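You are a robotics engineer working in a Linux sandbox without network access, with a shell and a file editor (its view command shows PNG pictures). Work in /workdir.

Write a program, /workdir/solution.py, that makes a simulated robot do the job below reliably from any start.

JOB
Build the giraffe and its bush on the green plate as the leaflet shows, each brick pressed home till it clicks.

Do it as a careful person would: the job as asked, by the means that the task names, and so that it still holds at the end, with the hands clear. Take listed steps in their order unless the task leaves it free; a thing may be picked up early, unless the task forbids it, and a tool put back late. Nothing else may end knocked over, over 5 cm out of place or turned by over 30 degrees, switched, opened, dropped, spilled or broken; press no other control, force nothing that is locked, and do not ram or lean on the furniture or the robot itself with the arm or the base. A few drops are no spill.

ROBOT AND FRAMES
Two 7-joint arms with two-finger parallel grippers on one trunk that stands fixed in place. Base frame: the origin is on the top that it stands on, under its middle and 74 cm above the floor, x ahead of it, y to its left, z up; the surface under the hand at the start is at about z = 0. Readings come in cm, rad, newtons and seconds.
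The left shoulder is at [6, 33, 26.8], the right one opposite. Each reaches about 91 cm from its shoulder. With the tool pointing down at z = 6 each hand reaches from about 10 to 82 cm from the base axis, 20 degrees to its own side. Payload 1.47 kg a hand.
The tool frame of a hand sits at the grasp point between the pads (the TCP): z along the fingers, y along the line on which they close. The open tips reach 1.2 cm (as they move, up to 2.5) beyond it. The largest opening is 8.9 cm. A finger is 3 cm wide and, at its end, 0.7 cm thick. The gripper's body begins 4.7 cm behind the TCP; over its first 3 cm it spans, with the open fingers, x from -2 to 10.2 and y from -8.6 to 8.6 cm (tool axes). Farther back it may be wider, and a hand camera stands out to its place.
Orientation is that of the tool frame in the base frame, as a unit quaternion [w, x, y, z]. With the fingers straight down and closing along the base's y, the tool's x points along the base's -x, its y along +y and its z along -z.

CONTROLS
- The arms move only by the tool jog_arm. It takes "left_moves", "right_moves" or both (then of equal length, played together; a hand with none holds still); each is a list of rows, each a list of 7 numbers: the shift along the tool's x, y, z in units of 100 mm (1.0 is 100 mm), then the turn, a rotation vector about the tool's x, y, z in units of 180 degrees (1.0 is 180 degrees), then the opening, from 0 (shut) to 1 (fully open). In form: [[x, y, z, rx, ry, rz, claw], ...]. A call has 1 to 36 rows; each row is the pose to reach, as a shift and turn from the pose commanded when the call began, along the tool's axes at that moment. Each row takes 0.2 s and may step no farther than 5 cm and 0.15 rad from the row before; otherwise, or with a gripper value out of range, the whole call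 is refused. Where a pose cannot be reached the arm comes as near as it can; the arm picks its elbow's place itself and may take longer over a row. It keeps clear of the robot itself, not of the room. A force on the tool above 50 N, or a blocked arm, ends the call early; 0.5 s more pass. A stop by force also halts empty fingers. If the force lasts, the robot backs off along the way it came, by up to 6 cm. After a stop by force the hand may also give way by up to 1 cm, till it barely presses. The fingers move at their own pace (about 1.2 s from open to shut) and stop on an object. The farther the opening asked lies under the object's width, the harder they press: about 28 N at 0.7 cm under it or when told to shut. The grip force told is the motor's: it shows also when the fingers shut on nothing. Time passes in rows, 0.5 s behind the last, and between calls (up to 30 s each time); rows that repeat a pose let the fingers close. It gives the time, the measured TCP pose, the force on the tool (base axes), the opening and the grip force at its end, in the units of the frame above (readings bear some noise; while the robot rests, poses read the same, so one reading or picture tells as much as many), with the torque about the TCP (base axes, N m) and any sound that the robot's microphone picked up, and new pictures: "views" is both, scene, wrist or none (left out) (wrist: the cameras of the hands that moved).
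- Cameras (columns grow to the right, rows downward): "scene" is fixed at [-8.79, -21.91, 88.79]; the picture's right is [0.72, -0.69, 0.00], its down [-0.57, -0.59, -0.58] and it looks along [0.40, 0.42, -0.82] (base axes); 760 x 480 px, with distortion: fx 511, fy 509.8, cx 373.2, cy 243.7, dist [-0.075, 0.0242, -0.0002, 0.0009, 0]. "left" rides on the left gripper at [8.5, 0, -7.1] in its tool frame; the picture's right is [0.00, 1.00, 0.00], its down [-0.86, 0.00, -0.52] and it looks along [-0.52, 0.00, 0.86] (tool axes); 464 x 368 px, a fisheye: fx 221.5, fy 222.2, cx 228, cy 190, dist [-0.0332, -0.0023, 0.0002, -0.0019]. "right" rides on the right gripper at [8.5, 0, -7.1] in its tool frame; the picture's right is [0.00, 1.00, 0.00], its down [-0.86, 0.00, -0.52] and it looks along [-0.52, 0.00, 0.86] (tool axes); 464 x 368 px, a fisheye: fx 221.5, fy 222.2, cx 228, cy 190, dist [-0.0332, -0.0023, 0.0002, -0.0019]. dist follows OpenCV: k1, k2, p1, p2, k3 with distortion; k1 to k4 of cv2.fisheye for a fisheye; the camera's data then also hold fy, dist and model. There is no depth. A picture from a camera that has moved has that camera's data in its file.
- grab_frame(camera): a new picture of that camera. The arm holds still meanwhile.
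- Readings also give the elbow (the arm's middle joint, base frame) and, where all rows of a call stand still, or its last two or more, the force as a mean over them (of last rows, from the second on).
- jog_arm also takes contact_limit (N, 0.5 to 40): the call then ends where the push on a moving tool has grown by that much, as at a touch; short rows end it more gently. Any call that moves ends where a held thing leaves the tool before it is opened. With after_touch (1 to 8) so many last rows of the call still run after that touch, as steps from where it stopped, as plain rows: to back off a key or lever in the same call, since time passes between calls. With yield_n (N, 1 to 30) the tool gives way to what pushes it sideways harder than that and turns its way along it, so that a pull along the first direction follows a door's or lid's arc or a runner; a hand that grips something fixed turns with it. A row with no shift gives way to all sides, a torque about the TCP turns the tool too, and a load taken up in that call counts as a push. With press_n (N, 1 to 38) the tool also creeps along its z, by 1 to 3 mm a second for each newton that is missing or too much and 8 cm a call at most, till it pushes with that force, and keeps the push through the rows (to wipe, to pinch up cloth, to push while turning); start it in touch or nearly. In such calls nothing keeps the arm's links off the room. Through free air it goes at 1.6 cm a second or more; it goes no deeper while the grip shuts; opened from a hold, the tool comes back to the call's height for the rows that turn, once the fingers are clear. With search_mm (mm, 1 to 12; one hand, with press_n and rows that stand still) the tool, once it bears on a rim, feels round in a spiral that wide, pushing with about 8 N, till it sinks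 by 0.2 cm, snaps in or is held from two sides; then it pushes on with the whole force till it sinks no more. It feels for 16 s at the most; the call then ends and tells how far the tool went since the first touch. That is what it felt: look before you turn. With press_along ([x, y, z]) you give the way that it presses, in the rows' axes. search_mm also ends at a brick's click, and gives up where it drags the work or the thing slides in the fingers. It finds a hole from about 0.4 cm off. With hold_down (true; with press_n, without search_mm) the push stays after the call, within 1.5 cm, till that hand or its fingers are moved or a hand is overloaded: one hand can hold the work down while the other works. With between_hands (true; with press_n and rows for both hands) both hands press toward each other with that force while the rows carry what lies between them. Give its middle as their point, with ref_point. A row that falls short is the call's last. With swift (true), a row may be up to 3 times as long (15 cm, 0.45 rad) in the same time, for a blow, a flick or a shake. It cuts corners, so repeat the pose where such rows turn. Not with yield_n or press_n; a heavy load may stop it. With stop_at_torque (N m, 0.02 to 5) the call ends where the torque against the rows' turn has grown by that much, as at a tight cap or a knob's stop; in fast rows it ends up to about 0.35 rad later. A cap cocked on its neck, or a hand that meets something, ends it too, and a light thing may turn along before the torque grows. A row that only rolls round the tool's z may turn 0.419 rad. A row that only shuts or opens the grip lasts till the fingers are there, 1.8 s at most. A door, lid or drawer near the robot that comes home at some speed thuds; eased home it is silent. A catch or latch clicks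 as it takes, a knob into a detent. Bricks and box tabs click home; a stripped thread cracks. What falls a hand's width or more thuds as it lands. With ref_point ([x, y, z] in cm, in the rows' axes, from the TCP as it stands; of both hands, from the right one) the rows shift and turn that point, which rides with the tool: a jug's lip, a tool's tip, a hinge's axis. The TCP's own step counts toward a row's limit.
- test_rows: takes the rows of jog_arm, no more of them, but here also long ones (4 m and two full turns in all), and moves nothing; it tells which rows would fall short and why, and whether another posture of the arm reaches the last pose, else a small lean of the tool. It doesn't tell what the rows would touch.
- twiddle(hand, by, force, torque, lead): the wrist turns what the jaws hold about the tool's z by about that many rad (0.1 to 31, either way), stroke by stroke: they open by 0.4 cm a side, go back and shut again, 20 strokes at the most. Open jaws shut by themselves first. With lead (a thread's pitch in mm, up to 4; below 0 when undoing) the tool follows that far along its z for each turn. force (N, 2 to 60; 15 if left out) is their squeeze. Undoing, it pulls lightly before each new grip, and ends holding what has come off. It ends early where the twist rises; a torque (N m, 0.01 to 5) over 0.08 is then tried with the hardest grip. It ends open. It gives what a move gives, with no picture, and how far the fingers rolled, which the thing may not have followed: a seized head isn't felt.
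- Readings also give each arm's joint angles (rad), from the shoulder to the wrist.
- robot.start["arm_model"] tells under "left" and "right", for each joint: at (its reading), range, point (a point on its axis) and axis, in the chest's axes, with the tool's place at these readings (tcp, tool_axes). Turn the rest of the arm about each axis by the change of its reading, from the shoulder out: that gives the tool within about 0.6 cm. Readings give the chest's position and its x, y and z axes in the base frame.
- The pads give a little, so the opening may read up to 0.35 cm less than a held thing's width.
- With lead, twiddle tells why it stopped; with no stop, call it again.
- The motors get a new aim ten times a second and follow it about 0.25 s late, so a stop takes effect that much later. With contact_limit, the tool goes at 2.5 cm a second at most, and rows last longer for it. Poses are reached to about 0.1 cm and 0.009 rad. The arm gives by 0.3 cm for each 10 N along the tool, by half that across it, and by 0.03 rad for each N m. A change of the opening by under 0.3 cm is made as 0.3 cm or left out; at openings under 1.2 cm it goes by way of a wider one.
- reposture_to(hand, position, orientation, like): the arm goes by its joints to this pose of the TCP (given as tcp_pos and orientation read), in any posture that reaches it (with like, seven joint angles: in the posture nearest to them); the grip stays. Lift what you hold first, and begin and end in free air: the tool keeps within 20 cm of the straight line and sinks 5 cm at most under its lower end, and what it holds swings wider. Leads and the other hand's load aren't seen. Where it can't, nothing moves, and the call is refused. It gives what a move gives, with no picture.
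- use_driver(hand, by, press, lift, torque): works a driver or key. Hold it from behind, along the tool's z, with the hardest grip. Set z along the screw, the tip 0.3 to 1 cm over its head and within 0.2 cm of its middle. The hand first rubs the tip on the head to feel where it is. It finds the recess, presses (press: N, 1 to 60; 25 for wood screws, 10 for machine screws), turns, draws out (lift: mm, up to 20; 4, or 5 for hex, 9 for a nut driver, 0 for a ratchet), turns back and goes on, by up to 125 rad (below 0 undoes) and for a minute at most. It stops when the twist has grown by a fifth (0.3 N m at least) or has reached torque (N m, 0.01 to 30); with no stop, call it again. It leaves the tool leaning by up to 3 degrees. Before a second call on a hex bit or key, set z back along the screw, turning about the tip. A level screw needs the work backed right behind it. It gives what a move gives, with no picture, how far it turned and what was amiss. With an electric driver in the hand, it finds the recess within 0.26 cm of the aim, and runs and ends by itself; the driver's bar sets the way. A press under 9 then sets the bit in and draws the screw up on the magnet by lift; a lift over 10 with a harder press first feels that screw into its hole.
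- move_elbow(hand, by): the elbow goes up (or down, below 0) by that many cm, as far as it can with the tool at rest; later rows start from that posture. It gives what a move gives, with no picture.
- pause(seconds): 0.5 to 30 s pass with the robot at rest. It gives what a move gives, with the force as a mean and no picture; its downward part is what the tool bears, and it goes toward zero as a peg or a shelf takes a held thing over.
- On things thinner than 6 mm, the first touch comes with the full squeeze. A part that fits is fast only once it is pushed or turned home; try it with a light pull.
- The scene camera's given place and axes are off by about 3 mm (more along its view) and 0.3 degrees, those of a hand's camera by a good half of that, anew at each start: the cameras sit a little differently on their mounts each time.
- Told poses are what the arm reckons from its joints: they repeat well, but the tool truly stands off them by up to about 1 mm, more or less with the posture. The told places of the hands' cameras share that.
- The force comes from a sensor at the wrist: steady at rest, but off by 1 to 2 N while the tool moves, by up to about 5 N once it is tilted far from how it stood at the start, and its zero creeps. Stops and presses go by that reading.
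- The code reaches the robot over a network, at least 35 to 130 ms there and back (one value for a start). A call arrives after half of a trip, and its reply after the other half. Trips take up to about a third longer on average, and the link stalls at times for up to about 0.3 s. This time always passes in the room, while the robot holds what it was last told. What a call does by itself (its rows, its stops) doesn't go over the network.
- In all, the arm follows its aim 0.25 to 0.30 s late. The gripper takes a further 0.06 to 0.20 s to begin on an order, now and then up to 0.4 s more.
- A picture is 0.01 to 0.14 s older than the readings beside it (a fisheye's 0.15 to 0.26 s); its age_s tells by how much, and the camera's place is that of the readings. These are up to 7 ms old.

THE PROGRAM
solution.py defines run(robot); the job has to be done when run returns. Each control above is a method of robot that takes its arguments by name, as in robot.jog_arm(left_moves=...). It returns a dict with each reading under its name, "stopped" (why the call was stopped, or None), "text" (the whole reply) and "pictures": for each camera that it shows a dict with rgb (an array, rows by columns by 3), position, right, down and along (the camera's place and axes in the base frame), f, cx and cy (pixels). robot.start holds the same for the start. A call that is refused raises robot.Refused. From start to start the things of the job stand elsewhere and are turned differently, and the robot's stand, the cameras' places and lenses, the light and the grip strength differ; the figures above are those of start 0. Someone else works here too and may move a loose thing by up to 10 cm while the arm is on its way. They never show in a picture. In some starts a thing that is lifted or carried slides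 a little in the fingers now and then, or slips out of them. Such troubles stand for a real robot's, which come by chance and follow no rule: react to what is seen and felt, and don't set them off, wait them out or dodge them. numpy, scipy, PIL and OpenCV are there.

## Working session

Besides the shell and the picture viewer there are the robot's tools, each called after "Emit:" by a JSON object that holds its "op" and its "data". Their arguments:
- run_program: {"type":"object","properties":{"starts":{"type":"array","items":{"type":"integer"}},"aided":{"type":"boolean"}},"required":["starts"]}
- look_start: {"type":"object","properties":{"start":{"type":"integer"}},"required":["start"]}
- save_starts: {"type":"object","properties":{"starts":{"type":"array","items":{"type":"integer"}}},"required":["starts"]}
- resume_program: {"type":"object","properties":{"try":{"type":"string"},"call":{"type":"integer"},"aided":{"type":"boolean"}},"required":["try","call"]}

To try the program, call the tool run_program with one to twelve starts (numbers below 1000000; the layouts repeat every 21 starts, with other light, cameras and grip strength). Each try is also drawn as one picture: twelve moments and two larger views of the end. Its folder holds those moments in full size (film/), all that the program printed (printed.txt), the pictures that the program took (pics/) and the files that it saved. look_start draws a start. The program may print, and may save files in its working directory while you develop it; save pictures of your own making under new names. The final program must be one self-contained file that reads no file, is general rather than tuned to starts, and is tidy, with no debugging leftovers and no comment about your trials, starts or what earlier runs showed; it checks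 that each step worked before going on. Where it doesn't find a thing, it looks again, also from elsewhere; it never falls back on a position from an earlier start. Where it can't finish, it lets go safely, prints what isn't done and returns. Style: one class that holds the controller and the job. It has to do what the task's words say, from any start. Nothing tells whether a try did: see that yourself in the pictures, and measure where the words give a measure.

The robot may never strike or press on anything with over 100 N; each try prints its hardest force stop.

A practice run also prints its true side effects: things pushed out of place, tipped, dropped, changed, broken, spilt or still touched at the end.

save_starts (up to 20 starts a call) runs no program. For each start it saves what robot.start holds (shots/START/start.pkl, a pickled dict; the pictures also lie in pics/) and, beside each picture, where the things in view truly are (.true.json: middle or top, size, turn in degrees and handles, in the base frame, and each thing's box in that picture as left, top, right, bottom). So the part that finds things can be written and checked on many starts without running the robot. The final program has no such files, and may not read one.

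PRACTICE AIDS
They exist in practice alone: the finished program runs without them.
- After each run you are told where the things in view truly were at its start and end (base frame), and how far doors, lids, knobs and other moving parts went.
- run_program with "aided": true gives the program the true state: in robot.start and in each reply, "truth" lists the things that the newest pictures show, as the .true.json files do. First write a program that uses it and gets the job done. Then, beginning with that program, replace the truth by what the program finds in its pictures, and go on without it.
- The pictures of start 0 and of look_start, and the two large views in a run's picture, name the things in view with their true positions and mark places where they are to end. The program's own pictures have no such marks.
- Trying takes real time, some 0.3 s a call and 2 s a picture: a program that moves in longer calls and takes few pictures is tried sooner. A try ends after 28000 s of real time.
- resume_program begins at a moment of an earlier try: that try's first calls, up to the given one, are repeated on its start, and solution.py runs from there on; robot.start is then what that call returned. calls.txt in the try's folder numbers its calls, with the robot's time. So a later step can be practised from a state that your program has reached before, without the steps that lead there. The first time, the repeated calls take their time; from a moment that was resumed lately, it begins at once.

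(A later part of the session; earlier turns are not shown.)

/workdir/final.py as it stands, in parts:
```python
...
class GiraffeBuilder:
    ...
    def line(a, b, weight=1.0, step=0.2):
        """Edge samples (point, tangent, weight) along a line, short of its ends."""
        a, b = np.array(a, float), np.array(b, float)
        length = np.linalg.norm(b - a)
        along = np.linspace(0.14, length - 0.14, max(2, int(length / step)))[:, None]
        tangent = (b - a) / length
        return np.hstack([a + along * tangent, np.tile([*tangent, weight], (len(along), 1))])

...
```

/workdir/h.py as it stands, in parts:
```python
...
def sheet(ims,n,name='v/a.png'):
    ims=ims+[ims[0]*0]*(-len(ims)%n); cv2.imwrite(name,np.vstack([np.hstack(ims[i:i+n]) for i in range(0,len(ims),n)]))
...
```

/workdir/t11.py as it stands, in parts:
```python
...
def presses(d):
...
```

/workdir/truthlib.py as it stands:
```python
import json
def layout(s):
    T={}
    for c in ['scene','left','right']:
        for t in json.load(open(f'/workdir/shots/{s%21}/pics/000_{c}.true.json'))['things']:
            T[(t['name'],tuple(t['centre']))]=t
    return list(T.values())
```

```bash
cd /workdir; cat src/60_job.py; cat h.py t11.py
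```

```text
    # ----------------------------------------------------------------- looking

    def look(self):
        """Takes in the working hand's picture; gives the view and the model's fit in it."""
        view = self.view(self.hand)
        load = [(self.held.shape, view.tool @ self.held.pose)] if self.held else []
        scene = self.without(view, load)
        fit = self.find_model(scene)
        if fit and (self.plate is None or self.range(view, fit.pose) < 1.5 * view.eye[2, 3] + 4):
            self.plate = self.flat(fit.pose)
        if not self.held:
            self.note_bricks(scene)
        return view, fit

    def survey(self, radius=36.0):
        """Looks over the whole table with both hands, finds all things anew and parks the hands."""
        replies = []
        for hand in sorted(SIDES, key=lambda hand: SIDES[hand] * self.tool(hand)[1, 3]):
            self.gaps[hand] = FULL_GAP
            stance = self.present_stance(hand)
            for bearing in (-1.0, -0.4, 0.3, 1.0):
                goal = np.array([radius, bearing * SIDES[hand], SURVEY_HEIGHT, 0, 0])
                risen = np.r_[stance[:2], max(stance[2], SURVEY_HEIGHT), stance[3:]]
                self.move(hand, self.sweep(hand, [stance, risen, goal]), picture=True)
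                replies.append((hand, self.reply))
                stance = self.present_stance(hand)
            self.move(hand, self.straight(self.tool(hand), self.parking(hand), 3.5))
            if self.leaflet is None:
                self.calibrate(hand, [reply for _, reply in replies[-4:]])
        views = [self.make_view(reply, hand) for hand, reply in replies]
        self.bricks, self.leaflet = [], self.find_leaflet(views)
        fits = [(fit.score - 0.01 * self.range(view, fit.pose), fit.pose)
                for view, fit in zip(views, map(self.find_model, views)) if fit]
        if not fits or self.leaflet is None:
            raise RuntimeError("the plate or the leaflet is not to be seen")
        self.plate = self.flat(max(fits, key=lambda fit: fit[0])[1])
        if not self.built:
            self.plate = max(self.plate, self.spun(self.plate, np.pi), key=lambda plate: min(
                np.linalg.norm(self.carry(plate, [3.2, 1.6, 0]) - shoulder) for shoulder in SHOULDERS.values()))
        self.hand = min(SIDES, key=lambda hand: np.linalg.norm(self.plate[:3, 3] - SHOULDERS[hand]))
        for view in views:
            self.note_bricks(view)
        places = [brick.pose[:2, 3] for brick in self.bricks if brick.seen > 1]
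        self.table = np.vstack([self.table, *places, self.carry(self.plate, self.shapes["plate"].corners)[:, :2]])

    def look_at(self, place, heights):
        """Looks at a place from the first of these heights to which a hand finds a way."""
        hands = sorted(SIDES, key=lambda hand: np.linalg.norm(place - SHOULDERS[hand]) - 25 * (hand == self.hand))
        for hand, height, twist in product([self.hand] if self.held else hands, heights, (0, 1.2, -1.2)):
            radius, bearing = self.stance(hand, self.pose(place))[:2]
            if self.travel(hand, self.stance_pose(hand, [np.clip(radius, 22, 62), bearing, height, twist, 0])):
                return self.look()
        raise RuntimeError("no hand finds a way to look there")

    def look_for_model(self):
        """Finds the model in the hand's picture or, failing that, from high above."""
        if self.look()[1] is None and self.look_at(self.plate[:3, 3], (SURVEY_HEIGHT,))[1] is None:
            self.leaflet = None
            raise RuntimeError("the plate is not where it was")

    def find_bricks(self, slot):
        """The loose bricks for a slot; looks closer at doubtful ones and then everywhere while there is none."""
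        visited, radii = [], [30.0, 44.0]
        while True:
            alike = [brick for brick in self.bricks if brick.colour == slot.colour]
            fitting = [brick for brick in alike if brick.shape is slot.shape and brick.seen > 1]
            doubtful = [brick for brick in alike if (brick.range > 27 or brick.seen < 2)
                        and all(np.linalg.norm(brick.pose[:3, 3] - place) > 2 for place in visited)]
            if fitting:
                return fitting
            if doubtful:
                brick = min(doubtful, key=lambda brick: brick.merit - (brick.shape is slot.shape))
                visited.append(brick.pose[:3, 3])
                self.look_at(brick.pose[:3, 3], (12, 20, 30) if brick.seen > 1 else (30,))
            elif radii:
                self.survey(radii.pop(0))
                visited = []
            else:
                raise LookupError(f"no {slot.colour} {slot.shape.name} brick is to be found")

    def fit_held(self, view):
        """Measures where between the pads the brick sits; its depth in them is known better from the grasp."""
        shape, last = self.held.shape, self.held.pose
        frame, turn = self.pose(last[:3, 3]), self.pose(-last[:3, 3]) @ last
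        spread = [0.2, 0.03, 2e-3, 1e-3, 1e-3, 0.1 if shape.name == "2x2 round" else 1e-3]
        fits = [self.fit(view, view.tool @ frame @ self.pose([shift, 0, 0]),
                         lambda pose: self.visible_edges(view, pose, [(shape, turn)], [], view.clear),
                         spread, (4, 2.5, 1.5, 1.5)) for shift in (0, -0.35, 0.35)]
        fits[0].score += 0.08
        best = max(fits, key=lambda fit: fit.score)
        self.held.score = best.score
        self.held.pose = np.linalg.inv(view.tool) @ best.pose @ turn
        if best.score < 0.35 or abs(self.held.pose[0, 3] - last[0, 3]) > 0.25:
            raise RuntimeError("the brick has slid in the fingers")

    # ------------------------------------------------------ taking and placing

    def fetch(self, slot):
        """Gets a brick for the slot into a hand, held so that it can go there."""
        detours = 0
        for _ in range(20):
            grasp = self.plan_grasp(slot, self.find_bricks(slot), detours)
            if grasp is None:
                break
            self.use(grasp.hand)
            self.gaps[self.hand] = grasp.gap
            shift, turn = self.between(self.tool(), self.raised(grasp.pose, PICK_HOVER))
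            if np.linalg.norm(shift) > 2.5 or np.linalg.norm(turn) > 0.3 or grasp.brick.clock < self.reply["clock"]:
                if self.hover(self.hand, grasp.pose, PICK_HOVER):
                    self.look()
                    if any(brick is grasp.brick for brick in self.bricks):
                        grasp.brick.seen = 1
                continue
            self.take(grasp)
            if grasp.seat is not None:
                return
            self.set_down()
            detours += 1
        raise RuntimeError(f"no hand can get at a {slot.colour} {slot.shape.name} brick")

    def take(self, grasp):
        self.go(self.raised(grasp.pose, 2.4), 1.5)
        self.go(grasp.pose, 0.5, contact_limit=8)
        gap, width = self.set_gap(0), 2 * grasp.brick.shape.half[1]
        self.forget([grasp.brick])
        if gap < width - 0.4 or (gap > width + 0.12 and grasp.seat is not None):
            self.let_go(grasp.gap)
            self.look()
            raise RuntimeError("the fingers did not close on the brick's sides")
        hold = np.linalg.inv(self.tool()) @ grasp.pose @ grasp.hold
        if grasp.seat is not None:
            hold = self.pose([hold[0, 3], 0, hold[2, 3]], Rotation.from_matrix(grasp.hold[:3, :3]).as_rotvec())
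        self.held = Record(colour=grasp.brick.colour, shape=grasp.brick.shape, pose=hold)
        self.go(self.raised(self.tool(), PICK_HOVER))

    def let_go(self, gap, rise=PICK_HOVER):
        """Opens the fingers and rises, ending with a picture."""
        self.held = None
        self.set_gap(min(gap, FULL_GAP))
        self.go(self.raised(self.tool(), rise), 1.5, picture=True)

    def set_down(self):
        """Stands the held brick on a free spot."""
        gap, spots = self.reply[self.hand + "_finger_gap"], list(islice(self.free_spots(), 40))
        for spot in chain(islice(filter(self.is_handy, spots), 6), spots[:6]):
            if self.hover(self.hand, spot, PICK_HOVER, picture=False):
                self.go(self.raised(spot, 1.0))
                self.jog(self.hand, self.straight(self.tool(), self.raised(spot, -0.15), 0.15), contact_limit=4)
                self.bricks.append(Record(colour=self.held.colour, shape=self.held.shape, merit=0, seen=2, range=99,
                                          pose=self.flat(spot @ self.held.pose), clock=-1))
                self.let_go(gap + 1.5)
                self.look()
                return
        raise RuntimeError("there is no free spot to set the brick down")

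    def aim(self, place):
        """The tool pose that seats the held brick at a place on the plate, from one picture of both."""
        self.fit_held(self.view(self.hand))
        view, fit = self.look()
        if fit is None:
            return None
        return self.pose(self.carry(fit.pose, place[:3, 3]), [0, 0, self.yaw(fit.pose @ place)]) @ np.linalg.inv(self.held.pose)

    def hover_over(self, slot):
        """Brings the held brick over its slot, wherever the plate is now; gives the place and the seat."""
        for _ in range(5):
            seat = next((seat for seat in self.seats(self.hand, slot, self.held.pose)
                         if self.hover(self.hand, seat.tool, PLACE_HOVER)), None)
            if seat is None:
                raise RuntimeError("the brick cannot go to its place as it is held")
            tool = self.aim(seat.place)
            if tool is None:
                if self.look_at(self.plate[:3, 3], (SURVEY_HEIGHT,))[1] is None:
                    break
            elif np.linalg.norm(tool[:3, 3] - seat.tool[:3, 3]) < 1.2:
                return seat.place, tool
        raise RuntimeError("the plate is not where it was")

    def aside(self, slot):
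        """A small shift away from the bricks that stand beside a slot."""
        away = np.zeros(3)
        for other in self.built:
            apart = slot.place[:3, 3] - other.place[:3, 3]
            if abs(apart[2]) < 0.5 and np.linalg.norm(apart) < 2.1 * slot.shape.half[0]:
                away += apart / np.linalg.norm(apart)
        return self.pose(self.plate[:3, :3] @ away * 0.25)

    def line_up(self, place, seat):
        """Corrects by sight, just over the studs, till the brick stands true over its place."""
        for _ in range(4):
            self.go(self.raised(seat, PLACE_NEAR), 0.5, picture=True)
            last, seat = seat, self.aim(place)
            shift, turn = self.between(last, last if seat is None else seat)
            if seat is None or np.linalg.norm(shift) > 0.8:
                break
            if np.linalg.norm(shift[:2]) < 0.15 and np.linalg.norm(turn) < 0.015:
                return seat
        raise RuntimeError("the brick does not come to stand over its place")

    def press(self, seat, most):
        """Presses toward a seat till it clicks or the force is at its most; gives the heights that were felt.

        The arm gives outward under the push, so each step leans inward and also
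        yields to the sideways force that is left. At the end the push is taken off.
        """
        hand, clicks, rest, heights = self.hand, self.clicks, np.array(self.reply[self.hand + "_force"]), []
        inward = np.r_[(SHOULDERS[hand] - seat[:3, 3])[:2] / self.stance(hand, seat)[0], 0]
        self.jog(hand, [self.raised(seat, height) for height in (0.7, 0.55, 0.4, 0.25, 0.15)])
        self.trace = []
        for _ in range(14):
            force, off = self.reply[hand + "_force"] - rest, (self.tool() - seat)[:3, 3]
            heights += [off[2]] * int(force[2] > 3)
            self.trace.append((*force, *off, self.clicks - clicks))
            if self.clicks > clicks or force[2] > most or off[2] < -0.6:
                break
            depth = 0.25 if force[2] < most - 5 else 0.12
            step = np.r_[0.012 * force[:2] - 0.6 * off[:2], -depth] + ARM_LEAN * depth * inward * (force[2] > 1)
            self.jog(hand, self.straight(self.aims[hand], self.pose(step) @ self.aims[hand], 0.14))
        self.jog(hand, self.straight(self.aims[hand], self.tool(), 0.5))
        return heights or [off[2]]

    def tamp(self, slot):
        """Lets go of a brick on its place and presses it with the finger tips, over each of its supports.

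        If it does not click, it was not on the studs and is taken up again.
        """
        held, grip, clicks, gap = self.held, self.tool(), self.clicks, 2 * slot.shape.half[1] + 0.8
        self.let_go(gap, 3.0)
        spots = [slot.shape.studs.mean(0) if slot.shape.form == "slope" else self.within(slot.place, self.support(slot))]
        if slot.shape.name == "2x6":
            spots = [[0, 0], [-2 * PITCH, 0], [2 * PITCH, 0]]
        reach = self.tip(self.set_gap(0))
        for spot in spots * 2:
            if self.clicks == clicks:
                seat = grip.copy()
                seat[:3, 3] = self.carry(self.plate @ slot.place, [*spot[:2], LAYER + STUD_HEIGHT + reach])
                self.go(self.raised(seat, 1.0), 1.0)
                self.press(seat, TAMP_FORCE)
                self.go(self.raised(seat, 1.0))
        self.set_gap(gap)
        if self.clicks == clicks:
            self.go(self.raised(grip, 3.0))
            self.go(grip, 0.5, contact_limit=8)
            self.set_gap(0)
            self.held = held
            self.check_hold()

    def place(self, slot):
        """Presses the held brick home in its slot."""
        place, seat = self.hover_over(slot)
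        aside, clicks, rest = self.aside(slot), self.clicks, self.reply[self.hand + "_force"][2]
        above, near = aside @ self.raised(seat, PLACE_HOVER - 0.5), aside @ self.raised(seat, PLACE_NEAR)
        self.move(self.hand, self.straight(self.tool(), above, 1) + self.straight(above, near, 0.5), contact_limit=6)
        if self.reply[self.hand + "_force"][2] > rest + 2:
            raise RuntimeError("the brick meets something over its place")
        for offset in SEARCH:
            seat = self.line_up(place, seat)
            heights = self.press(seat @ self.pose([*offset, 0]), HELD_FORCE)
            if self.clicks == clicks and (len(slot.shape.studs) > 6 or slot.shape.name == "2x3 slope"
                                          or heights[-1] < heights[0] - 0.15):
                self.tamp(slot)
            if self.clicks > clicks:
                self.built.append(slot)
                self.let_go(2 * slot.shape.half[1] + 0.8, PLACE_HOVER + 1)
                self.look()
                return
            lower = np.clip(heights[-1] - ON_STUDS, -0.3, 0.3)
            if abs(lower) > 0.08:
                self.held.pose = self.pose([-0.6 * lower, 0, lower]) @ self.held.pose
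                seat = seat @ self.pose([0.6 * lower, 0, -lower])
        raise RuntimeError("the brick does not find the studs")

    def is_workable(self, plate, margin):
        """Whether one hand or the other can bring every brick that is left to its slot on a plate at that pose."""
        points, boxes = self.obstacles(model=False), self.hand_boxes(4.0)
        for slot in self.slots[len(self.built):]:
            place, twins = plate @ slot.place, max(2, slot.shape.twins)
            seats = [self.pose(place[:3, 3] + [0, 0, 3.1]) @ self.attitude(self.yaw(place) + turn * 2 * np.pi / twins)
                     for turn in range(twins)]
            if min(self.stance(hand, place)[0] for hand in SIDES) < 21.7 + margin or not any(
                    self.strain(hand, seat) < 5 and self.clearance([seat], boxes, points) > 0.3
                    for hand, seat in product(SIDES, seats)):
                return False
        return True

    def plate_shifts(self):
        """Shifts of the plate, the shortest first, over free table to where it can be built on."""
        points, half = self.within(self.plate, self.obstacles(model=False)), self.shapes["plate"].half
        points, outline = points[points[:, 2] < 3, :2], cv2.convexHull(np.float32(self.table))

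        def room(shift):
            return np.linalg.norm(np.maximum(np.abs(points - shift @ self.plate[:2, :2]) - half, 0), axis=1).min()

        shifts = sorted(map(np.array, product(np.arange(-15.0, 15.1, 1.5), repeat=2)), key=np.linalg.norm)
        for need, shift in product((1.5, 0.3), shifts[1:]):
            if (cv2.pointPolygonTest(outline, tuple(self.plate[:2, 3] + shift), True) > 0 and room(shift) > need
                    and all(room(share * shift) > 0.1 for share in (0.2, 0.4, 0.6, 0.8))
                    and self.is_workable(self.pose([*shift, 0]) @ self.plate, 1.3)):
                yield self.pose([*shift, 0])

    def drag_poses(self, shift):
        """Hands and tool poses with the shut finger tips on the plate's free studs, the handiest first."""
        points, boxes, found = self.obstacles(), self.hand_boxes(0.0), []
        spots = self.carry(self.plate, [[x, y, PLATE + STUD_HEIGHT] for x in (-4.8, -2.4, 0, 2.4, 4.8) for y in (-3.2, 0, 3.2)])
        others = self.obstacles(model=False)
        for hand, spot, twist, pitch in product(SIDES, spots, (0, 1.0, -1.0), (0, -0.3, -0.55)):
            pose = self.pose(spot + [0, 0, 1.5 * abs(np.sin(pitch))])
            pose = pose @ self.attitude(self.stance(hand, pose)[1] + twist, pitch) @ self.pose([0, 0, -self.tip(0)])
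            cost = max(self.strain(hand, pose), self.strain(hand, shift @ pose)) + 22 * (hand != self.hand)
            if cost < np.inf and min(self.clearance([self.raised(pose, 0.5)], boxes, points),
                                     self.clearance([self.raised(shift @ pose, 0.5)], boxes, others)) > 0.3:
                found.append((cost + 4 * abs(pitch) + 0.3 * np.linalg.norm(spot - self.plate[:3, 3]), hand, pose))
        return [(hand, pose) for _, hand, pose in sorted(found, key=lambda entry: entry[0])]

    def shift_plate(self):
        """Slides the plate, with the finger tips pressed on it, to where the hands can build on it."""
        shift = next(self.plate_shifts(), None)
        for hand, pose in [] if shift is None else self.drag_poses(shift)[:4]:
            self.use(hand)
            self.gaps[hand], plate = 0.0, self.plate
            if self.hover(hand, pose, PICK_HOVER):
                self.look_for_model()
                if np.abs(self.plate - plate).max() < 0.8:
                    self.go(self.raised(pose, 0.5), 1.0, contact_limit=6)
                    way = [self.tool()] * 5 + self.straight(self.tool(), shift @ self.tool(), 0.7)
                    self.jog(hand, way, press_n=DRAG_FORCE, press_along=[*map(float, -self.tool()[2, :3])])
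                    self.aims[hand], self.plate = self.tool(), shift @ self.plate
                    self.let_go(4.0)
                    self.look_for_model()
                return

    def recover(self):
        """After a setback: rises, puts down what the hand still holds and looks again."""
        self.go(self.raised(self.tool(), max(0.0, min(PICK_HOVER, SURVEY_HEIGHT - self.tool()[2, 3]))), picture=True)
        self.look()
        if self.held:
            self.set_down()

    def run(self):
        setbacks = 0
        while len(self.built) < len(self.slots) and setbacks < 12:
            try:
                if setbacks:
                    self.recover()
                if self.leaflet is None or self.plate is None:
                    self.survey()
                for slot in self.slots[len(self.built):]:
                    for _ in range(2):
                        if not self.is_workable(self.plate, 0.0):
                            self.shift_plate()
                    self.fetch(slot)
                    self.place(slot)
            except (RuntimeError, self.robot.Refused) as setback:
                print("Setback:", setback)
                setbacks += 1
        self.park()


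def run(robot):
    GiraffeBuilder(robot).run()
import pickle,glob,time,sys
exec(''.join(open(f).read() for f in sorted(glob.glob('src/[0-7]*.py'))))
np.set_printoptions(precision=3,suppress=True,linewidth=200)
_S0=pickle.load(open('shots/0/start.pkl','rb'))
def builder(): return GiraffeBuilder(Record(start=_S0))
def load(f):
    L=pickle.load(open(f,'rb')); B=builder()
    R=[(r,h) for i,r in enumerate(L[1:],1) for h in ('left','right') if h in r['pictures'] and np.linalg.norm(np.subtract(r[h+'_tcp_pos'],L[i-1][h+'_tcp_pos']))>.5]
    for h in ('left','right'):
        W=[r for r,k in R if k==h and r[h+'_finger_gap']>8][:4]
        if W: B.calibrate(h,W)
    V=[]
    for r,h in R: V.append(B.make_view(r,h)); V[-1].truth=r.get('truth'); V[-1].rgb=r['pictures'][h]['rgb']
    return B,V
def overlay(B,v,P,size=520,pad=8,box=None,r=20):
    uv=B.project(v,P); c=(uv.max(0)+uv.min(0))/2; w=(uv.max(0)-uv.min(0)).max()+2*pad
    if box: c=np.array(box[:2]);w=box[2]
    k=size/w; M=np.array([[k,0,size/2-k*c[0]],[0,k,size/2-k*c[1]]])
    im=cv2.warpAffine(v.rgb[...,::-1].astype(np.uint8),M,(size,size),flags=cv2.INTER_CUBIC)
    for p in uv: cv2.circle(im,tuple(np.int32((M@[*p,1])*16)),r,(255,0,255),-1,cv2.LINE_AA,4)
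    return im
def sheet(ims,n,name='v/a.png'):
    ims=ims+[ims[0]*0]*(-len(ims)%n); cv2.imwrite(name,np.vstack([np.hstack(ims[i:i+n]) for i in range(0,len(ims),n)]))
def bgr(v): return v.rgb[...,::-1].astype(np.uint8).copy()
def outline(im,m,c=(255,0,255)):
    cv2.drawContours(im,cv2.findContours(m.astype(np.uint8),cv2.RETR_LIST,cv2.CHAIN_APPROX_NONE)[0],-1,c,1); return im

from truthlib import layout
def kind(n):
    c='lime' if 'light' in n else n.split()[0]
    k='plate' if 'plate' in n else ('2x2 round' if c=='lime' else '1x1 round') if 'round' in n else {'two':'2x2','three':'2x3','six':'2x6'}[n.split()[1].split('-')[2]]+(' slope' if 'slope' in n else '')
    return c,k
def tpose(B,t): return B.pose([*t['centre'][:2],t['foot_top_z'][0]],[0,0,np.radians(t['yaw'])])
def startview(s):
    r=pickle.load(open(f'shots/{s}/start.pkl','rb')); B=builder(); B.calibrate('right',[r]); v=B.make_view(r,'right'); v.truth=layout(s); return B,v
def lastrun(s=None,k=-1): return sorted(glob.glob('runs/*_start%s'%('*' if s is None else s)))[k]
def getlog(d): return pickle.load(open(d+'/log.pkl','rb'))
def restore(r):
    B=builder(); S=r['state']; B.reply=r; B.hand=S['hand']; B.plate=S['plate']; B.built=B.slots[:S['built']]; B.leaflet=S['leaflet']; B.mounts=S['mounts']
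    B.bricks=[Record(**dict(b,shape=B.shapes[b['shape']])) for b in S['bricks']]
    B.held=S['held'] and Record(colour=S['held'][0],shape=B.shapes[S['held'][1]],pose=S['held'][2]); return B
def at(L,n): return next(r for r in L if r['n']>=n)
def pview(B,r,h=None):
    h=h or B.hand; v=B.make_view(r,h); v.rgb=r['pictures'][h]['rgb']; v.truth=r.get('truth'); return v
from h import *
import re
def presses(d):
    L={r['n']:r for r in getlog(d)}; B=builder(); out=[]
    for l in open(d+'/trace.txt'):
        m=re.match(r'\s*#(\d+) press 19.0 -> clk (\d) Fz \[(.*?)\] z \[(.*?)\] first \[(.*?)\] last \[(.*?)\]',l)
        if not m: continue
        n=int(m[1]); F,z,first,last=(np.array(m[i].split(),float) for i in (3,4,5,6)); k=len(F)
        h=L[n]['state']['hand']; T=lambda i:np.array(L[i][h+'_tcp_pos'])
        seat=T(n-k)-np.r_[first,z[0]]; b=np.arctan2(*(seat-SHOULDERS[h])[1::-1]); R=np.array([[np.cos(b),np.sin(b)],[-np.sin(b),np.cos(b)]])
        ok=z[-1]<z[0]-0.18 and F[0]>1
        out.append(dict(n=n,ok=ok,pre=R@(T(n-k-1)-seat)[:2],first=R@first,end=R@(T(n)-seat)[:2],F=F[0],z=z[0],Flat=R@(np.subtract(L[n-k][h+'_force'],L[n-k-1][h+'_force']))[:2],built=L[n]['state']['built'],tw=np.degrees(B.stance(h,B.told_tool(L[n],h))[3])))
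    return out
if __name__=='__main__':
  import matplotlib; matplotlib.use('Agg'); import matplotlib.pyplot as plt
  fig,ax=plt.subplots(3,3,figsize=(12,12))
  for i,s in enumerate((5,12,10)):
    P=presses(f'runs/016_start{s}')
    for j,key in enumerate(('pre','first','end')):
        for ok,c in ((1,'go'),(0,'rx')):
            X=np.array([p[key] for p in P if p['ok']==ok]); ax[i,j].plot(*X.T,c); print(s,key,ok,len(X),X.mean(0),X.std(0))
        ax[i,j].set_title(f'{s} {key}'); ax[i,j].axis([-.16,.16,-.16,.16]); ax[i,j].grid()
    print('Flat',np.mean([p['Flat'] for p in P if not p['ok']],0),np.mean([p['F'] for p in P if not p['ok']]))
  plt.tight_layout(); plt.savefig('v/a.png',dpi=70)
```

```bash
cd /workdir; cat > t12.py <<'EOF'
from t11 import *
ims=[]
for s in (5,12,10):
    P=presses(f'runs/016_start{s}')
    for key in ('pre','first','end'):
        im=np.full((320,320,3),255,np.uint8)
        for g in (-.1,-.05,0,.05,.1):
            c=(0,0,0) if g==0 else (210,210,210); p=int(160+g*1000); cv2.line(im,(p,0),(p,320),c,1); cv2.line(im,(0,p),(320,p),c,1)
        for p in P: cv2.circle(im,(int(160+p[key][0]*1000),int(160-p[key][1]*1000)),4,(0,160,0) if p['ok'] else (0,0,255),-1)
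        cv2.putText(im,f'{s} {key}',(5,15),0,.5,(0,0,0)); cv2.rectangle(im,(0,0),(319,319),(0,0,0)); ims.append(im)
        for ok in (1,0):
            X=np.array([p[key] for p in P if p['ok']==ok]); print(s,key,ok,len(X),X.mean(0),X.std(0))
sheet(ims,3)
EOF
python t12.py; cut -c1-220 runs/016_start5/trace.txt | grep -E "STEP|press|!!|tamp|stopped|shift" | head -90
```

```text
5 pre 1 15 [0.031 0.017] [0.067 0.033]
5 pre 0 37 [-0.001  0.01 ] [0.05  0.041]
5 first 1 15 [0.028 0.018] [0.026 0.037]
5 first 0 37 [0.067 0.013] [0.028 0.022]
5 end 1 15 [-0.055  0.006] [0.041 0.036]
5 end 0 37 [0.026 0.014] [0.033 0.022]
12 pre 1 11 [0.034 0.039] [0.042 0.035]
12 pre 0 13 [0.005 0.024] [0.05  0.022]
12 first 1 11 [0.048 0.007] [0.03  0.018]
12 first 0 13 [0.073 0.021] [0.037 0.028]
12 end 1 11 [-0.013 -0.   ] [0.037 0.015]
12 end 0 13 [0.031 0.014] [0.039 0.013]
10 pre 1 10 [0.008 0.04 ] [0.044 0.027]
10 pre 0 14 [0.017 0.01 ] [0.049 0.03 ]
10 first 1 10 [0.037 0.002] [0.016 0.03 ]
10 first 0 14 [0.07  0.013] [0.035 0.025]
10 end 1 10 [-0.03   0.002] [0.023 0.019]
10 end 0 14 [0.045 0.008] [0.054 0.024]
#10 t32.4 cpu4 STEP 0 lime 2x2 round
  #26 t60.5 stopped in row 8 (left hand): the force on the tool changed by as much as was asked; the commanded pose now li [] [31.   25.33  3.11] F [0.5, -0.5, 0.1] gap 3.17
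  #42 press 19.0 -> clk 1 Fz [ 2.  7.  9. 13.] z [ 0.28  0.24  0.04 -0.04] first [ 0.03 -0.02] last [ 0.01 -0.01] lat 2.4
#44 t86.5 cpu6 STEP 1 brown 2x2
  #64 press 19.0 -> clk 0 Fz [ 6. 12. 18. 19.] z [0.34 0.35 0.33 0.32] first [ 0.04 -0.02] last [ 0.05 -0.05] lat 3.0
  #70 press 19.0 -> clk 0 Fz [ 4. 11. 16. 20.] z [0.33 0.33 0.33 0.32] first [0.03 0.01] last [ 0.03 -0.01] lat 3.0
  #77 press 19.0 -> clk 0 Fz [ 3. 11. 16. 18. 22.] z [0.3  0.3  0.3  0.3  0.29] first [ 0.04 -0.02] last [ 0.02 -0.02] lat 3.2
  #83 press 19.0 -> clk 1 Fz [ 4.  7.  9. 12.] z [ 0.3   0.28  0.08 -0.02] first [ 0.02 -0.06] last [0.02 0.  ] lat 2.4
#85 t143.9 cpu7 STEP 2 brown 2x2
  #98 t162.7 stopped in row 9 (left hand): the force on the tool changed by as much as was asked; the commanded pose now li [] [21.74 58.87  3.12] F [-0.4, -0.6, 0.6] gap 3.17
  #117 press 19.0 -> clk 0 Fz [ 5. 10. 16. 17. 19.] z [0.34 0.35 0.35 0.33 0.3 ] first [ 0.07 -0.04] last [ 0.08 -0.04] lat 1.8
  #123 press 19.0 -> clk 1 Fz [ 3.  8.  8. 12.] z [ 0.23  0.18 -0.   -0.09] first [ 0.01 -0.01] last [-0.04 -0.02] lat 2.1
#125 t200.4 cpu9 STEP 3 yellow 2x2
  #146 press 19.0 -> clk 0 Fz [ 5. 13. 16. 17. 19. 24.] z [0.4  0.4  0.4  0.38 0.36 0.35] first [ 0.08 -0.  ] last [ 0.08 -0.04] lat 3.6
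  #153 press 19.0 -> clk 1 Fz [ 3.  7.  9. 14. 20.] z [ 0.25  0.2   0.04 -0.05 -0.07] first [0.03 0.04] last [-0.03 -0.  ] lat 3.5
#155 t238.7 cpu10 STEP 4 yellow 2x2
  #175 press 19.0 -> clk 0 Fz [ 8. 13. 16. 18. 20.] z [0.37 0.38 0.38 0.35 0.33] first [0.11 0.  ] last [0.1 0. ] lat 5.2
  #183 press 19.0 -> clk 0 Fz [ 5.  9. 15. 17. 18. 20.] z [0.32 0.31 0.31 0.31 0.31 0.31] first [ 0.12 -0.02] last [0.09 0.  ] lat 3.0
  #191 press 19.0 -> clk 0 Fz [ 4.  9. 17. 18. 19. 21.] z [0.33 0.33 0.32 0.32 0.32 0.32] first [ 0.06 -0.01] last [ 0.04 -0.01] lat 3.7
  #197 press 19.0 -> clk 1 Fz [ 4.  7.  9. 12.] z [ 0.22  0.2   0.03 -0.07] first [ 0.01 -0.03] last [-0.02  0.  ] lat 1.9
#199 t298.6 cpu12 STEP 5 yellow 2x6
  #225 press 19.0 -> clk 0 Fz [ 3.  6. 13. 17. 16. 17. 18. 20.] z [ 0.3   0.25  0.24  0.19  0.06 -0.03 -0.03 -0.04] first [ 0.03 -0.  ] last [0.01 0.01] lat 2.4
  #225 tamp
  #236 press 35.0 -> clk 1 Fz [-0.  4.  8. 12. 19. 20.] z [0.17 0.04 0.04 0.04 0.03 0.  ] first [-0.   -0.01] last [ 0.05 -0.04] lat 2.1
#240 t351.7 cpu12 STEP 6 yellow 2x2 slope
  #275 press 19.0 -> clk 0 Fz [ 5. 11. 14. 15. 17. 19.] z [0.38 0.38 0.38 0.37 0.35 0.34] first [ 0.08 -0.05] last [ 0.05 -0.04] lat 2.9
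  #283 press 19.0 -> clk 0 Fz [ 4.  9. 16. 17. 19. 19.] z [0.33 0.33 0.32 0.32 0.32 0.31] first [ 0.05 -0.06] last [ 0.03 -0.04] lat 2.3
  #290 press 19.0 -> clk 0 Fz [ 5.  8. 14. 18. 20.] z [0.33 0.33 0.33 0.32 0.32] first [ 0.07 -0.04] last [ 0.04 -0.02] lat 2.4
  #298 press 19.0 -> clk 0 Fz [ 4.  8. 16. 17. 18. 19.] z [0.35 0.35 0.34 0.34 0.34 0.34] first [ 0.06 -0.02] last [ 0.03 -0.01] lat 3.0
  #306 press 19.0 -> clk 0 Fz [ 5.  8. 14. 16. 18. 20.] z [0.32 0.32 0.31 0.3  0.29 0.29] first [ 0.07 -0.07] last [ 0.03 -0.04] lat 2.5
  #313 press 19.0 -> clk 0 Fz [ 3.  9. 16. 18. 20.] z [0.33 0.32 0.32 0.32 0.32] first [ 0.02 -0.05] last [ 0.01 -0.01] lat 3.5
!! #313 place: RuntimeError('the brick does not find the studs')
#323 t462.0 cpu15 STEP 6 yellow 2x2 slope
  #341 press 19.0 -> clk 0 Fz [ 5. 11. 15. 16. 17. 18. 24.] z [0.38 0.38 0.38 0.36 0.34 0.34 0.33] first [ 0.04 -0.04] last [ 0.04 -0.02] lat 2.3
  #350 press 19.0 -> clk 0 Fz [ 5.  9. 15. 16. 17. 17. 21.] z [0.37 0.37 0.36 0.36 0.36 0.36 0.35] first [0.05 0.01] last [0.03 0.  ] lat 3.1
  #357 press 19.0 -> clk 0 Fz [ 4.  9. 15. 16. 19.] z [0.33 0.32 0.32 0.32 0.32] first [0.03 0.01] last [ 0.01 -0.  ] lat 3.0
  #365 press 19.0 -> clk 0 Fz [ 3.  8.  9. 11. 17. 20.] z [ 0.26  0.21  0.11 -0.07 -0.08 -0.09] first [-0.01  0.02] last [-0.04  0.03] lat 4.4
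#367 t516.6 cpu16 STEP 7 orange 2x2
  #389 press 19.0 -> clk 0 Fz [ 5. 10. 14. 18. 18. 20.] z [0.4  0.41 0.41 0.4  0.37 0.35] first [ 0.09 -0.06] last [ 0.07 -0.05] lat 3.5
  #396 press 19.0 -> clk 1 Fz [ 3.  7.  9. 11. 16.] z [ 0.23  0.23  0.06 -0.08 -0.12] first [ 0.01 -0.02] last [-0.01  0.01] lat 2.3
#398 t557.9 cpu17 STEP 8 yellow 2x2
  #419 press 19.0 -> clk 0 Fz [ 6.  8. 15. 15. 18. 21.] z [0.35 0.36 0.36 0.32 0.31 0.3 ] first [ 0.05 -0.02] last [ 0.03 -0.03] lat 2.4
  #426 press 19.0 -> clk 0 Fz [ 3.  9. 12. 19. 20.] z [0.29 0.29 0.28 0.28 0.28] first [ 0.05 -0.03] last [0.04 0.  ] lat 2.6
  #432 press 19.0 -> clk 0 Fz [ 5. 11. 14. 22.] z [0.39 0.39 0.39 0.39] first [ 0.07 -0.01] last [ 0.06 -0.01] lat 2.6
  #438 press 19.0 -> clk 1 Fz [ 4.  9.  8. 11.] z [ 0.29  0.23  0.09 -0.01] first [0.11 0.05] last [-0.02  0.07] lat 3.4
#440 t617.2 cpu18 STEP 9 yellow 2x2 slope
  #454 t636.6 stopped in row 8 (left hand): the force on the tool changed by as much as was asked; the commanded pose now li [] [30.8  39.49  3.07] F [-0.6, -0.4, 0.4] gap 3.17
  #482 press 19.0 -> clk 0 Fz [ 5. 11. 14. 16. 17. 19.] z [0.4  0.4  0.4  0.38 0.36 0.36] first [0.02 0.  ] last [ 0.05 -0.03] lat 2.8
  #490 press 19.0 -> clk 0 Fz [ 5.  8. 15. 17. 18. 19.] z [0.36 0.37 0.37 0.36 0.36 0.35] first [ 0.02 -0.03] last [ 0.01 -0.02] lat 2.0
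  #499 press 19.0 -> clk 1 Fz [ 0.  0.  5.  9. 11. 12. 18.] z [ 0.16 -0.13 -0.16 -0.16 -0.19 -0.39 -0.39] first [0.01 0.01] last [-0.02 -0.01] lat 3.4
#501 t702.2 cpu22 STEP 10 orange 2x2
  #524 press 19.0 -> clk 0 Fz [ 7. 11. 16. 17. 18. 18. 21.] z [0.36 0.36 0.37 0.37 0.36 0.34 0.31] first [ 0.09 -0.05] last [ 0.07 -0.04] lat 4.1
  #532 press 19.0 -> clk 0 Fz [ 4.  8. 13. 17. 19. 19.] z [0.31 0.31 0.3  0.3  0.3  0.3 ] first [ 0.08 -0.05] last [ 0.03 -0.03] lat 2.0
  #540 press 19.0 -> clk 0 Fz [ 4.  8. 13. 16. 17. 19.] z [0.33 0.32 0.32 0.32 0.32 0.31] first [ 0.08 -0.06] last [ 0.04 -0.02] lat 3.0
  #547 press 19.0 -> clk 1 Fz [ 2.  6.  8.  9. 16.] z [ 0.22  0.17  0.04 -0.13 -0.14] first [ 0.03 -0.01] last [-0.02  0.04] lat 1.5
#549 t764.5 cpu24 STEP 11 yellow 2x2
  #568 press 19.0 -> clk 1 Fz [ 3.  8.  8. 12.] z [ 0.3   0.27  0.09 -0.03] first [0.03 0.02] last [-0.04  0.02] lat 2.2
#570 t795.1 cpu25 STEP 12 orange 2x2
  #585 t815.4 stopped in row 8 (left hand): the force on the tool changed by as much as was asked; the commanded pose now li [] [26.35 48.34  3.17] F [-0.1, -0.5, 0.6] gap 3.17
  #603 press 19.0 -> clk 0 Fz [ 3.  7. 13. 15. 19.] z [0.34 0.34 0.34 0.35 0.32] first [ 0.06 -0.06] last [ 0.03 -0.05] lat 2.3
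  #611 press 19.0 -> clk 0 Fz [ 3.  8. 12. 16. 18. 20.] z [0.3  0.29 0.29 0.31 0.31 0.31] first [0.11 0.  ] last [ 0.03 -0.01] lat 3.4
  #619 press 19.0 -> clk 0 Fz [ 2.  8. 11. 16. 19. 19.] z [0.29 0.29 0.29 0.28 0.28 0.28] first [ 0.07 -0.02] last [0.03 0.  ] lat 2.5
  #626 press 19.0 -> clk 1 Fz [ 4.  7.  9.  9. 14.] z [ 0.35  0.32  0.23 -0.   -0.  ] first [0.08 0.  ] last [0.   0.02] lat 3.1
#628 t873.0 cpu27 STEP 13 yellow 2x3
  #652 press 19.0 -> clk 0 Fz [ 5.  7. 12. 17. 18. 20.] z [0.4  0.39 0.39 0.38 0.36 0.35] first [ 0.08 -0.01] last [ 0.02 -0.03] lat 2.6
  #661 press 19.0 -> clk 0 Fz [ 3.  7. 10. 16. 16. 18. 22.] z [0.33 0.33 0.33 0.32 0.32 0.32 0.32] first [ 0.05 -0.06] last [ 0.01 -0.01] lat 1.6
  #670 press 19.0 -> clk 0 Fz [ 4.  7. 13. 15. 17. 19. 22.] z [0.35 0.35 0.35 0.34 0.34 0.34 0.34] first [ 0.09 -0.08] last [ 0.03 -0.02] lat 3.2
  #677 press 19.0 -> clk 1 Fz [ 2.  5.  9. 10. 11.] z [ 0.24  0.18  0.16 -0.02 -0.11] first [0.06 0.  ] last [-0.03  0.04] lat 3.0
#679 t936.4 cpu29 STEP 14 yellow 2x3 slope
  #740 press 19.0 -> clk 1 Fz [ 3.  6.  9. 12. 15. 16. 18. 16.] z [ 0.33  0.3   0.29  0.28  0.27  0.26  0.25 -0.04] first [-0.06  0.02] last [-0.07 -0.06] lat 1.7
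#742 t1024.3 cpu34 STEP 15 brown 1x1 round
  #779 press 19.0 -> clk 0 Fz [ 7. 11. 14. 18. 18. 19. 21.] z [0.45 0.44 0.44 0.4  0.38 0.32 0.28] first [ 0.08 -0.02] last [ 0.06 -0.03] lat 2.3
  #779 tamp
  #788 press 35.0 -> clk 0 Fz [-0.  0.  0.  0.] z [ 0.09 -0.12 -0.36 -0.69] first [0.01 0.02] last [-0.03  0.01] lat 0.3
  #795 press 35.0 -> clk 0 Fz [0. 0. 0. 0.] z [ 0.16 -0.08 -0.41 -0.64] first [0.03 0.01] last [0.01 0.02] lat 0.2
!! #800 tamp: RuntimeError('the brick has slipped out of the fingers')
#801 t1104.4 cpu38 STEP 15 brown 1x1 round
  #822 press 19.0 -> clk 0 Fz [ 7. 10. 13. 18. 19.] z [0.45 0.44 0.44 0.41 0.4 ] first [ 0.07 -0.05] last [ 0.02 -0.02] lat 2.6
  #830 press 19.0 -> clk 0 Fz [ 4.  8. 11. 16. 18. 19.] z [0.38 0.38 0.38 0.37 0.36 0.35] first [ 0.05 -0.05] last [0.   0.01] lat 1.8
  #838 press 19.0 -> clk 0 Fz [ 5.  8. 11. 16. 18. 19.] z [0.36 0.37 0.37 0.36 0.34 0.29] first [ 0.05 -0.03] last [ 0.06 -0.01] lat 2.7
  #846 press 19.0 -> clk 1 Fz [ 3.  3.  6. 11. 16. 17.] z [ 0.3   0.12  0.04  0.04  0.02 -0.07] first [ 0.03 -0.07] last [-0.1   0.05] lat 2.2
#848 t1169.0 cpu43 STEP 16 brown 1x1 round
!! #895 fetch: RuntimeError('no hand can get at a brown 1x1 round brick')
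#896 t1242.2 cpu51 STEP 16 brown 1x1 round
!! #896 fetch: RuntimeError('no hand can get at a brown 1x1 round brick')
#897 t1243.8 cpu52 STEP 16 brown 1x1 round
!! #897 fetch: RuntimeError('no hand can get at a brown 1x1 round brick')
#898 t1245.2 cpu52 STEP 16 brown 1x1 round
!! #898 fetch: RuntimeError('no hand can get at a brown 1x1 round brick')
#899 t1246.6 cpu52 STEP 16 brown 1x1 round
```

View /workdir/v/a.png

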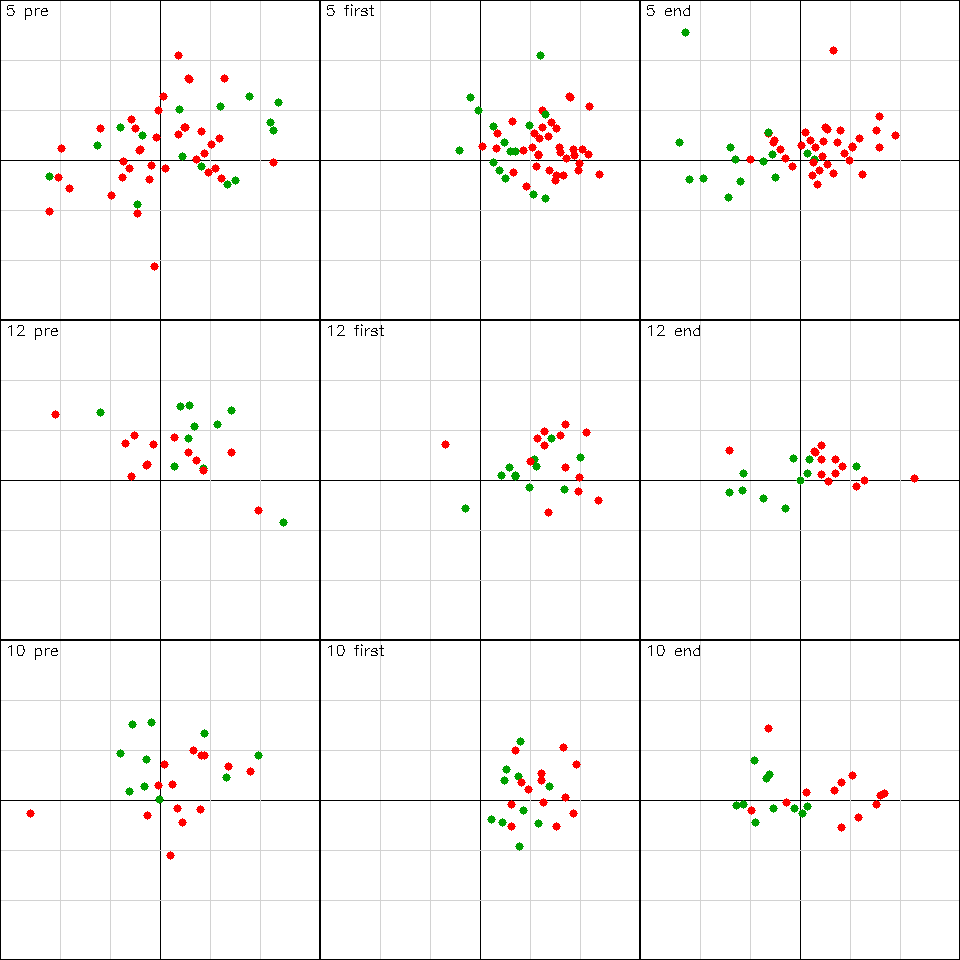

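```bash
cd /workdir; grep -n "STEP 11" runs/016_start10/trace.txt | head -1; awk '/STEP 11/{f=1} f' runs/016_start10/trace.txt | cut -c1-230 | head -40; echo ======; awk '/STEP 12/{f=1} f' runs/016_start12/trace.txt | cut -c1-230 | head -40
```

```text
97:#392 t520.2 cpu24 STEP 11 yellow 2x2
#392 t520.2 cpu24 STEP 11 yellow 2x2
  #392 plan right 2x2 [6.71 7.65] m2.10 rg17 r41 psi12 p-25 gap4.7 cost25.7 ROUGH
  test: right hand would fall short: row 4, 5, 6, 7 (row 4: the arm would meet the other arm; short by 3.7 cm and 0.052 rad; no clear posture reaches the last
  #395 plan right 2x2 [6.71 7.65] m2.10 rg17 r41 psi0 p-25 gap5.3 cost24.9 ROUGH
  test: right hand would fall short: row 6 (row 6: the arm would meet the other arm; short by 1.1 cm and 0.035 rad; no clear posture reaches the last pose fro
  #396 plan right 2x2 [6.71 7.65] m2.10 rg17 r41 psi-77 p-25 gap4.7 cost25.2 ROUGH
  #400 plan right 2x2 [6.63 7.65] m2.08 rg17 r41 psi-77 p-25 gap4.7 cost20.4 ROUGH
  #404 set_down
  test: right hand would fall short: row 6, 7 (row 6: the arm would meet the other arm; short by 0.4 cm and 0.07 rad; no clear posture reaches the last pose f
  test: right hand would fall short: row 5, 6 (row 5: the arm would meet the other arm; short by 0.4 cm and 0.157 rad; no clear posture reaches the last pose 
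  #414 plan right 2x2 [14.07  7.57] m2.10 rg17 r41 psi-46 p0 gap4.7 cost0.9 r26 psi-18 p-0
  #416 plan right 2x2 [14.04  7.56] m2.12 rg19 r41 psi-46 p0 gap4.7 cost0.8 r26 psi-18 p-0
  #424 aim [ 0.17 -0.05  4.07] [ 0.13 -0.09 -0.29] held [-0.05 -0.    3.08] (0.86, 0.55)
  #426 aim [0.   0.01 0.74] [ 0.13 -0.1  -0.13] held [-0.05  0.    3.08] (0.87, 0.54)
  #433 press 19.0 -> clk 0 Fz [ 1.  6. 12. 14. 19. 20.] z [0.29 0.29 0.29 0.3  0.29 0.29] first [0.03 0.04] last [-0.01  0.01] lat 2.0
  #434 aim [ 0.01 -0.02  0.78] [ 0.22  0.04 -0.09] held [0.02 0.   3.  ] (0.88, 0.5)
  #441 press 19.0 -> clk 0 Fz [ 3.  8. 13. 16. 19. 22.] z [0.32 0.32 0.32 0.32 0.32 0.32] first [0.05 0.04] last [0.02 0.05] lat 2.4
  #442 aim [-0.07  0.02  0.74] [-0.07  0.33 -0.09] held [0.02 0.01 3.  ] (0.89, 0.51)
  #449 press 19.0 -> clk 0 Fz [ 4.  8. 12. 17. 18. 22.] z [0.35 0.34 0.34 0.34 0.34 0.33] first [0.05 0.09] last [0.03 0.05] lat 4.3
  #450 aim [-0.01  0.06  0.77] [-0.09 -0.14 -0.21] held [0.02 0.01 3.  ] (0.84, 0.53)
  #458 press 19.0 -> clk 0 Fz [ 5.  8. 14. 15. 16. 18. 22.] z [0.34 0.33 0.33 0.33 0.34 0.33 0.32] first [0.02 0.04] last [0.02 0.04] lat 2.3
  aim: no model
!! #459 line_up: RuntimeError('the brick does not come to stand over its place')
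  #459 RECOVER
  #460 set_down
  #464 t609.6 stopped in row 6 (right hand): the force on the tool passed its limit at 88 N (the readings are from after the [] [21.78 -3.17 14.06] F [-1.5, 0.1, 2.3] gap 3.18
!! #464 move: RuntimeError('the right hand did not get through: stopped in row 6 (right hand): the force on the tool passed its limit at 88 N (the readings are from after the stop); the commanded pose is now the measured one')
  #464 RECOVER
  #465 set_down
  #467 t614.9 stopped in row 5 (right hand): the force on the tool passed its limit at 75 N (the readings are from after the ['heard: pop, pop'] [21.89 -2.07 14.45] F [0.5, -0.3, 0.4] gap 3.39
!! #467 move: RuntimeError('the right hand did not get through: stopped in row 5 (right hand): the force on the tool passed its limit at 75 N (the readings are from after the stop); the commanded pose is now the measured one')
  #467 RECOVER
  #468 set_down
  #470 t620.3 stopped in row 5 (right hand): the force on the tool passed its limit at 50 N (the readings are from after the [] [21.89 -0.75 14.18] F [-1.0, -0.9, 3.5] gap 3.39
!! #470 move: RuntimeError('the right hand did not get through: stopped in row 5 (right hand): the force on the tool passed its limit at 50 N (the readings are from after the stop); the commanded pose is now the measured one')
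  #470 RECOVER
  #471 set_down
  #473 t625.8 stopped in row 5 (right hand): the force on the tool passed its limit at 50 N (the readings are from after the ['heard: click, click'] [21.96 -0.58 14.02] F [-0.9, -1.5, 4.4] gap 3.39
!! #473 move: RuntimeError('the right hand did not get through: stopped in row 5 (right hand): the force on the tool passed its limit at 50 N (the readings are from after the stop); the commanded pose is now the measured one')
  #473 RECOVER
======
#455 t648.5 cpu36 STEP 12 orange 2x2
  #455 plan left 2x2 [15.18 32.52] m2.10 rg25 r10 psi-30 p-35 gap4.7 cost26.6 ROUGH
  test: left hand would fall short: row 6, 7 (row 6: the arm would meet the robot's body; short by 1.5 cm and 0.0 rad; no clear posture reaches the last pose 
  #459 plan left 2x2 [15.18 32.52] m2.10 rg25 r10 psi-19 p-25 gap5.3 cost27.4 ROUGH
  test: left hand would fall short: row 6, 7 (row 6: the arm would meet the robot's body; short by 1.5 cm and 0.0 rad; no clear posture reaches the last pose 
  #462 plan left 2x2 [15.18 32.52] m2.10 rg25 r10 psi-18 p-35 gap5.3 cost27.5 ROUGH
  test: left hand would fall short: row 6, 7 (row 6: the arm would meet the robot's body; short by 1.1 cm and 0.0 rad; no clear posture reaches the last pose 
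  #465 plan left 2x2 [15.18 32.52] m2.10 rg25 r10 psi-30 p-25 gap4.7 cost28.0 ROUGH
  test: left hand would fall short: row 6, 7 (row 6: the arm would meet the robot's body; short by 1.9 cm and 0.0 rad; no clear posture reaches the last pose 
  #468 plan left 2x2 [15.18 32.52] m2.10 rg25 r10 psi0 p-25 gap5.9 cost28.3 ROUGH
  test: left hand would fall short: row 7 (row 7: the arm would meet the robot's body; short by 6.4 cm and 0.0 rad; another posture of the arm reaches the las
  #471 plan left 2x2 [15.18 32.52] m2.10 rg25 r10 psi36 p-35 gap5.5 cost28.7 ROUGH
  test: left hand would fall short: row 6, 7 (row 6: the arm would meet the robot's body; short by 1.7 cm and 0.0 rad; no clear posture reaches the last pose 
  #474 plan left 2x2 [15.18 32.52] m2.10 rg25 r10 psi19 p-25 gap5.9 cost29.9 ROUGH
  test: left hand would fall short: row 6, 7 (row 6: the arm would meet the robot's body; short by 1.4 cm and 0.0 rad; no clear posture reaches the last pose 
  #477 plan left 2x2 [15.18 32.52] m2.10 rg25 r10 psi0 p-35 gap5.9 cost29.9 ROUGH
  #481 plan left 2x2 [15.35 32.6 ] m2.09 rg16 r10 psi0 p-35 gap5.9 cost26.1 ROUGH
!! #485 move: RuntimeError('the left hand did not get through: out of reach')
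  #485 RECOVER
!! #486 move: RuntimeError('the left hand did not get through: out of reach')
  #486 RECOVER
!! #487 move: RuntimeError('the left hand did not get through: out of reach')
  #487 RECOVER
!! #488 move: RuntimeError('the left hand did not get through: out of reach')
  #488 RECOVER
!! #489 move: RuntimeError('the left hand did not get through: out of reach')
  #489 RECOVER
!! #490 move: RuntimeError('the left hand did not get through: out of reach')
  #490 RECOVER
bot.jog_arm(**self.rows(hand, poses), **options)
                 ~~~~~~~~~~~~~~~~~~^^^^^^^^^^^^^^^^^^^^^^^^^^^^^^^^^^^^^
  File "solution.py", line 1299, in call
    if s.B.reply['clock'] > 1300 or sum(l.startswith('!!') for l in _OUT) > 6: raise SystemError('dev cap')
                                                                               ^^^^^^^^^^^^^^^^^^^^^^^^^^^^
SystemError: dev cap

END built 12 calls 491 t 676.1 cpu 37
```

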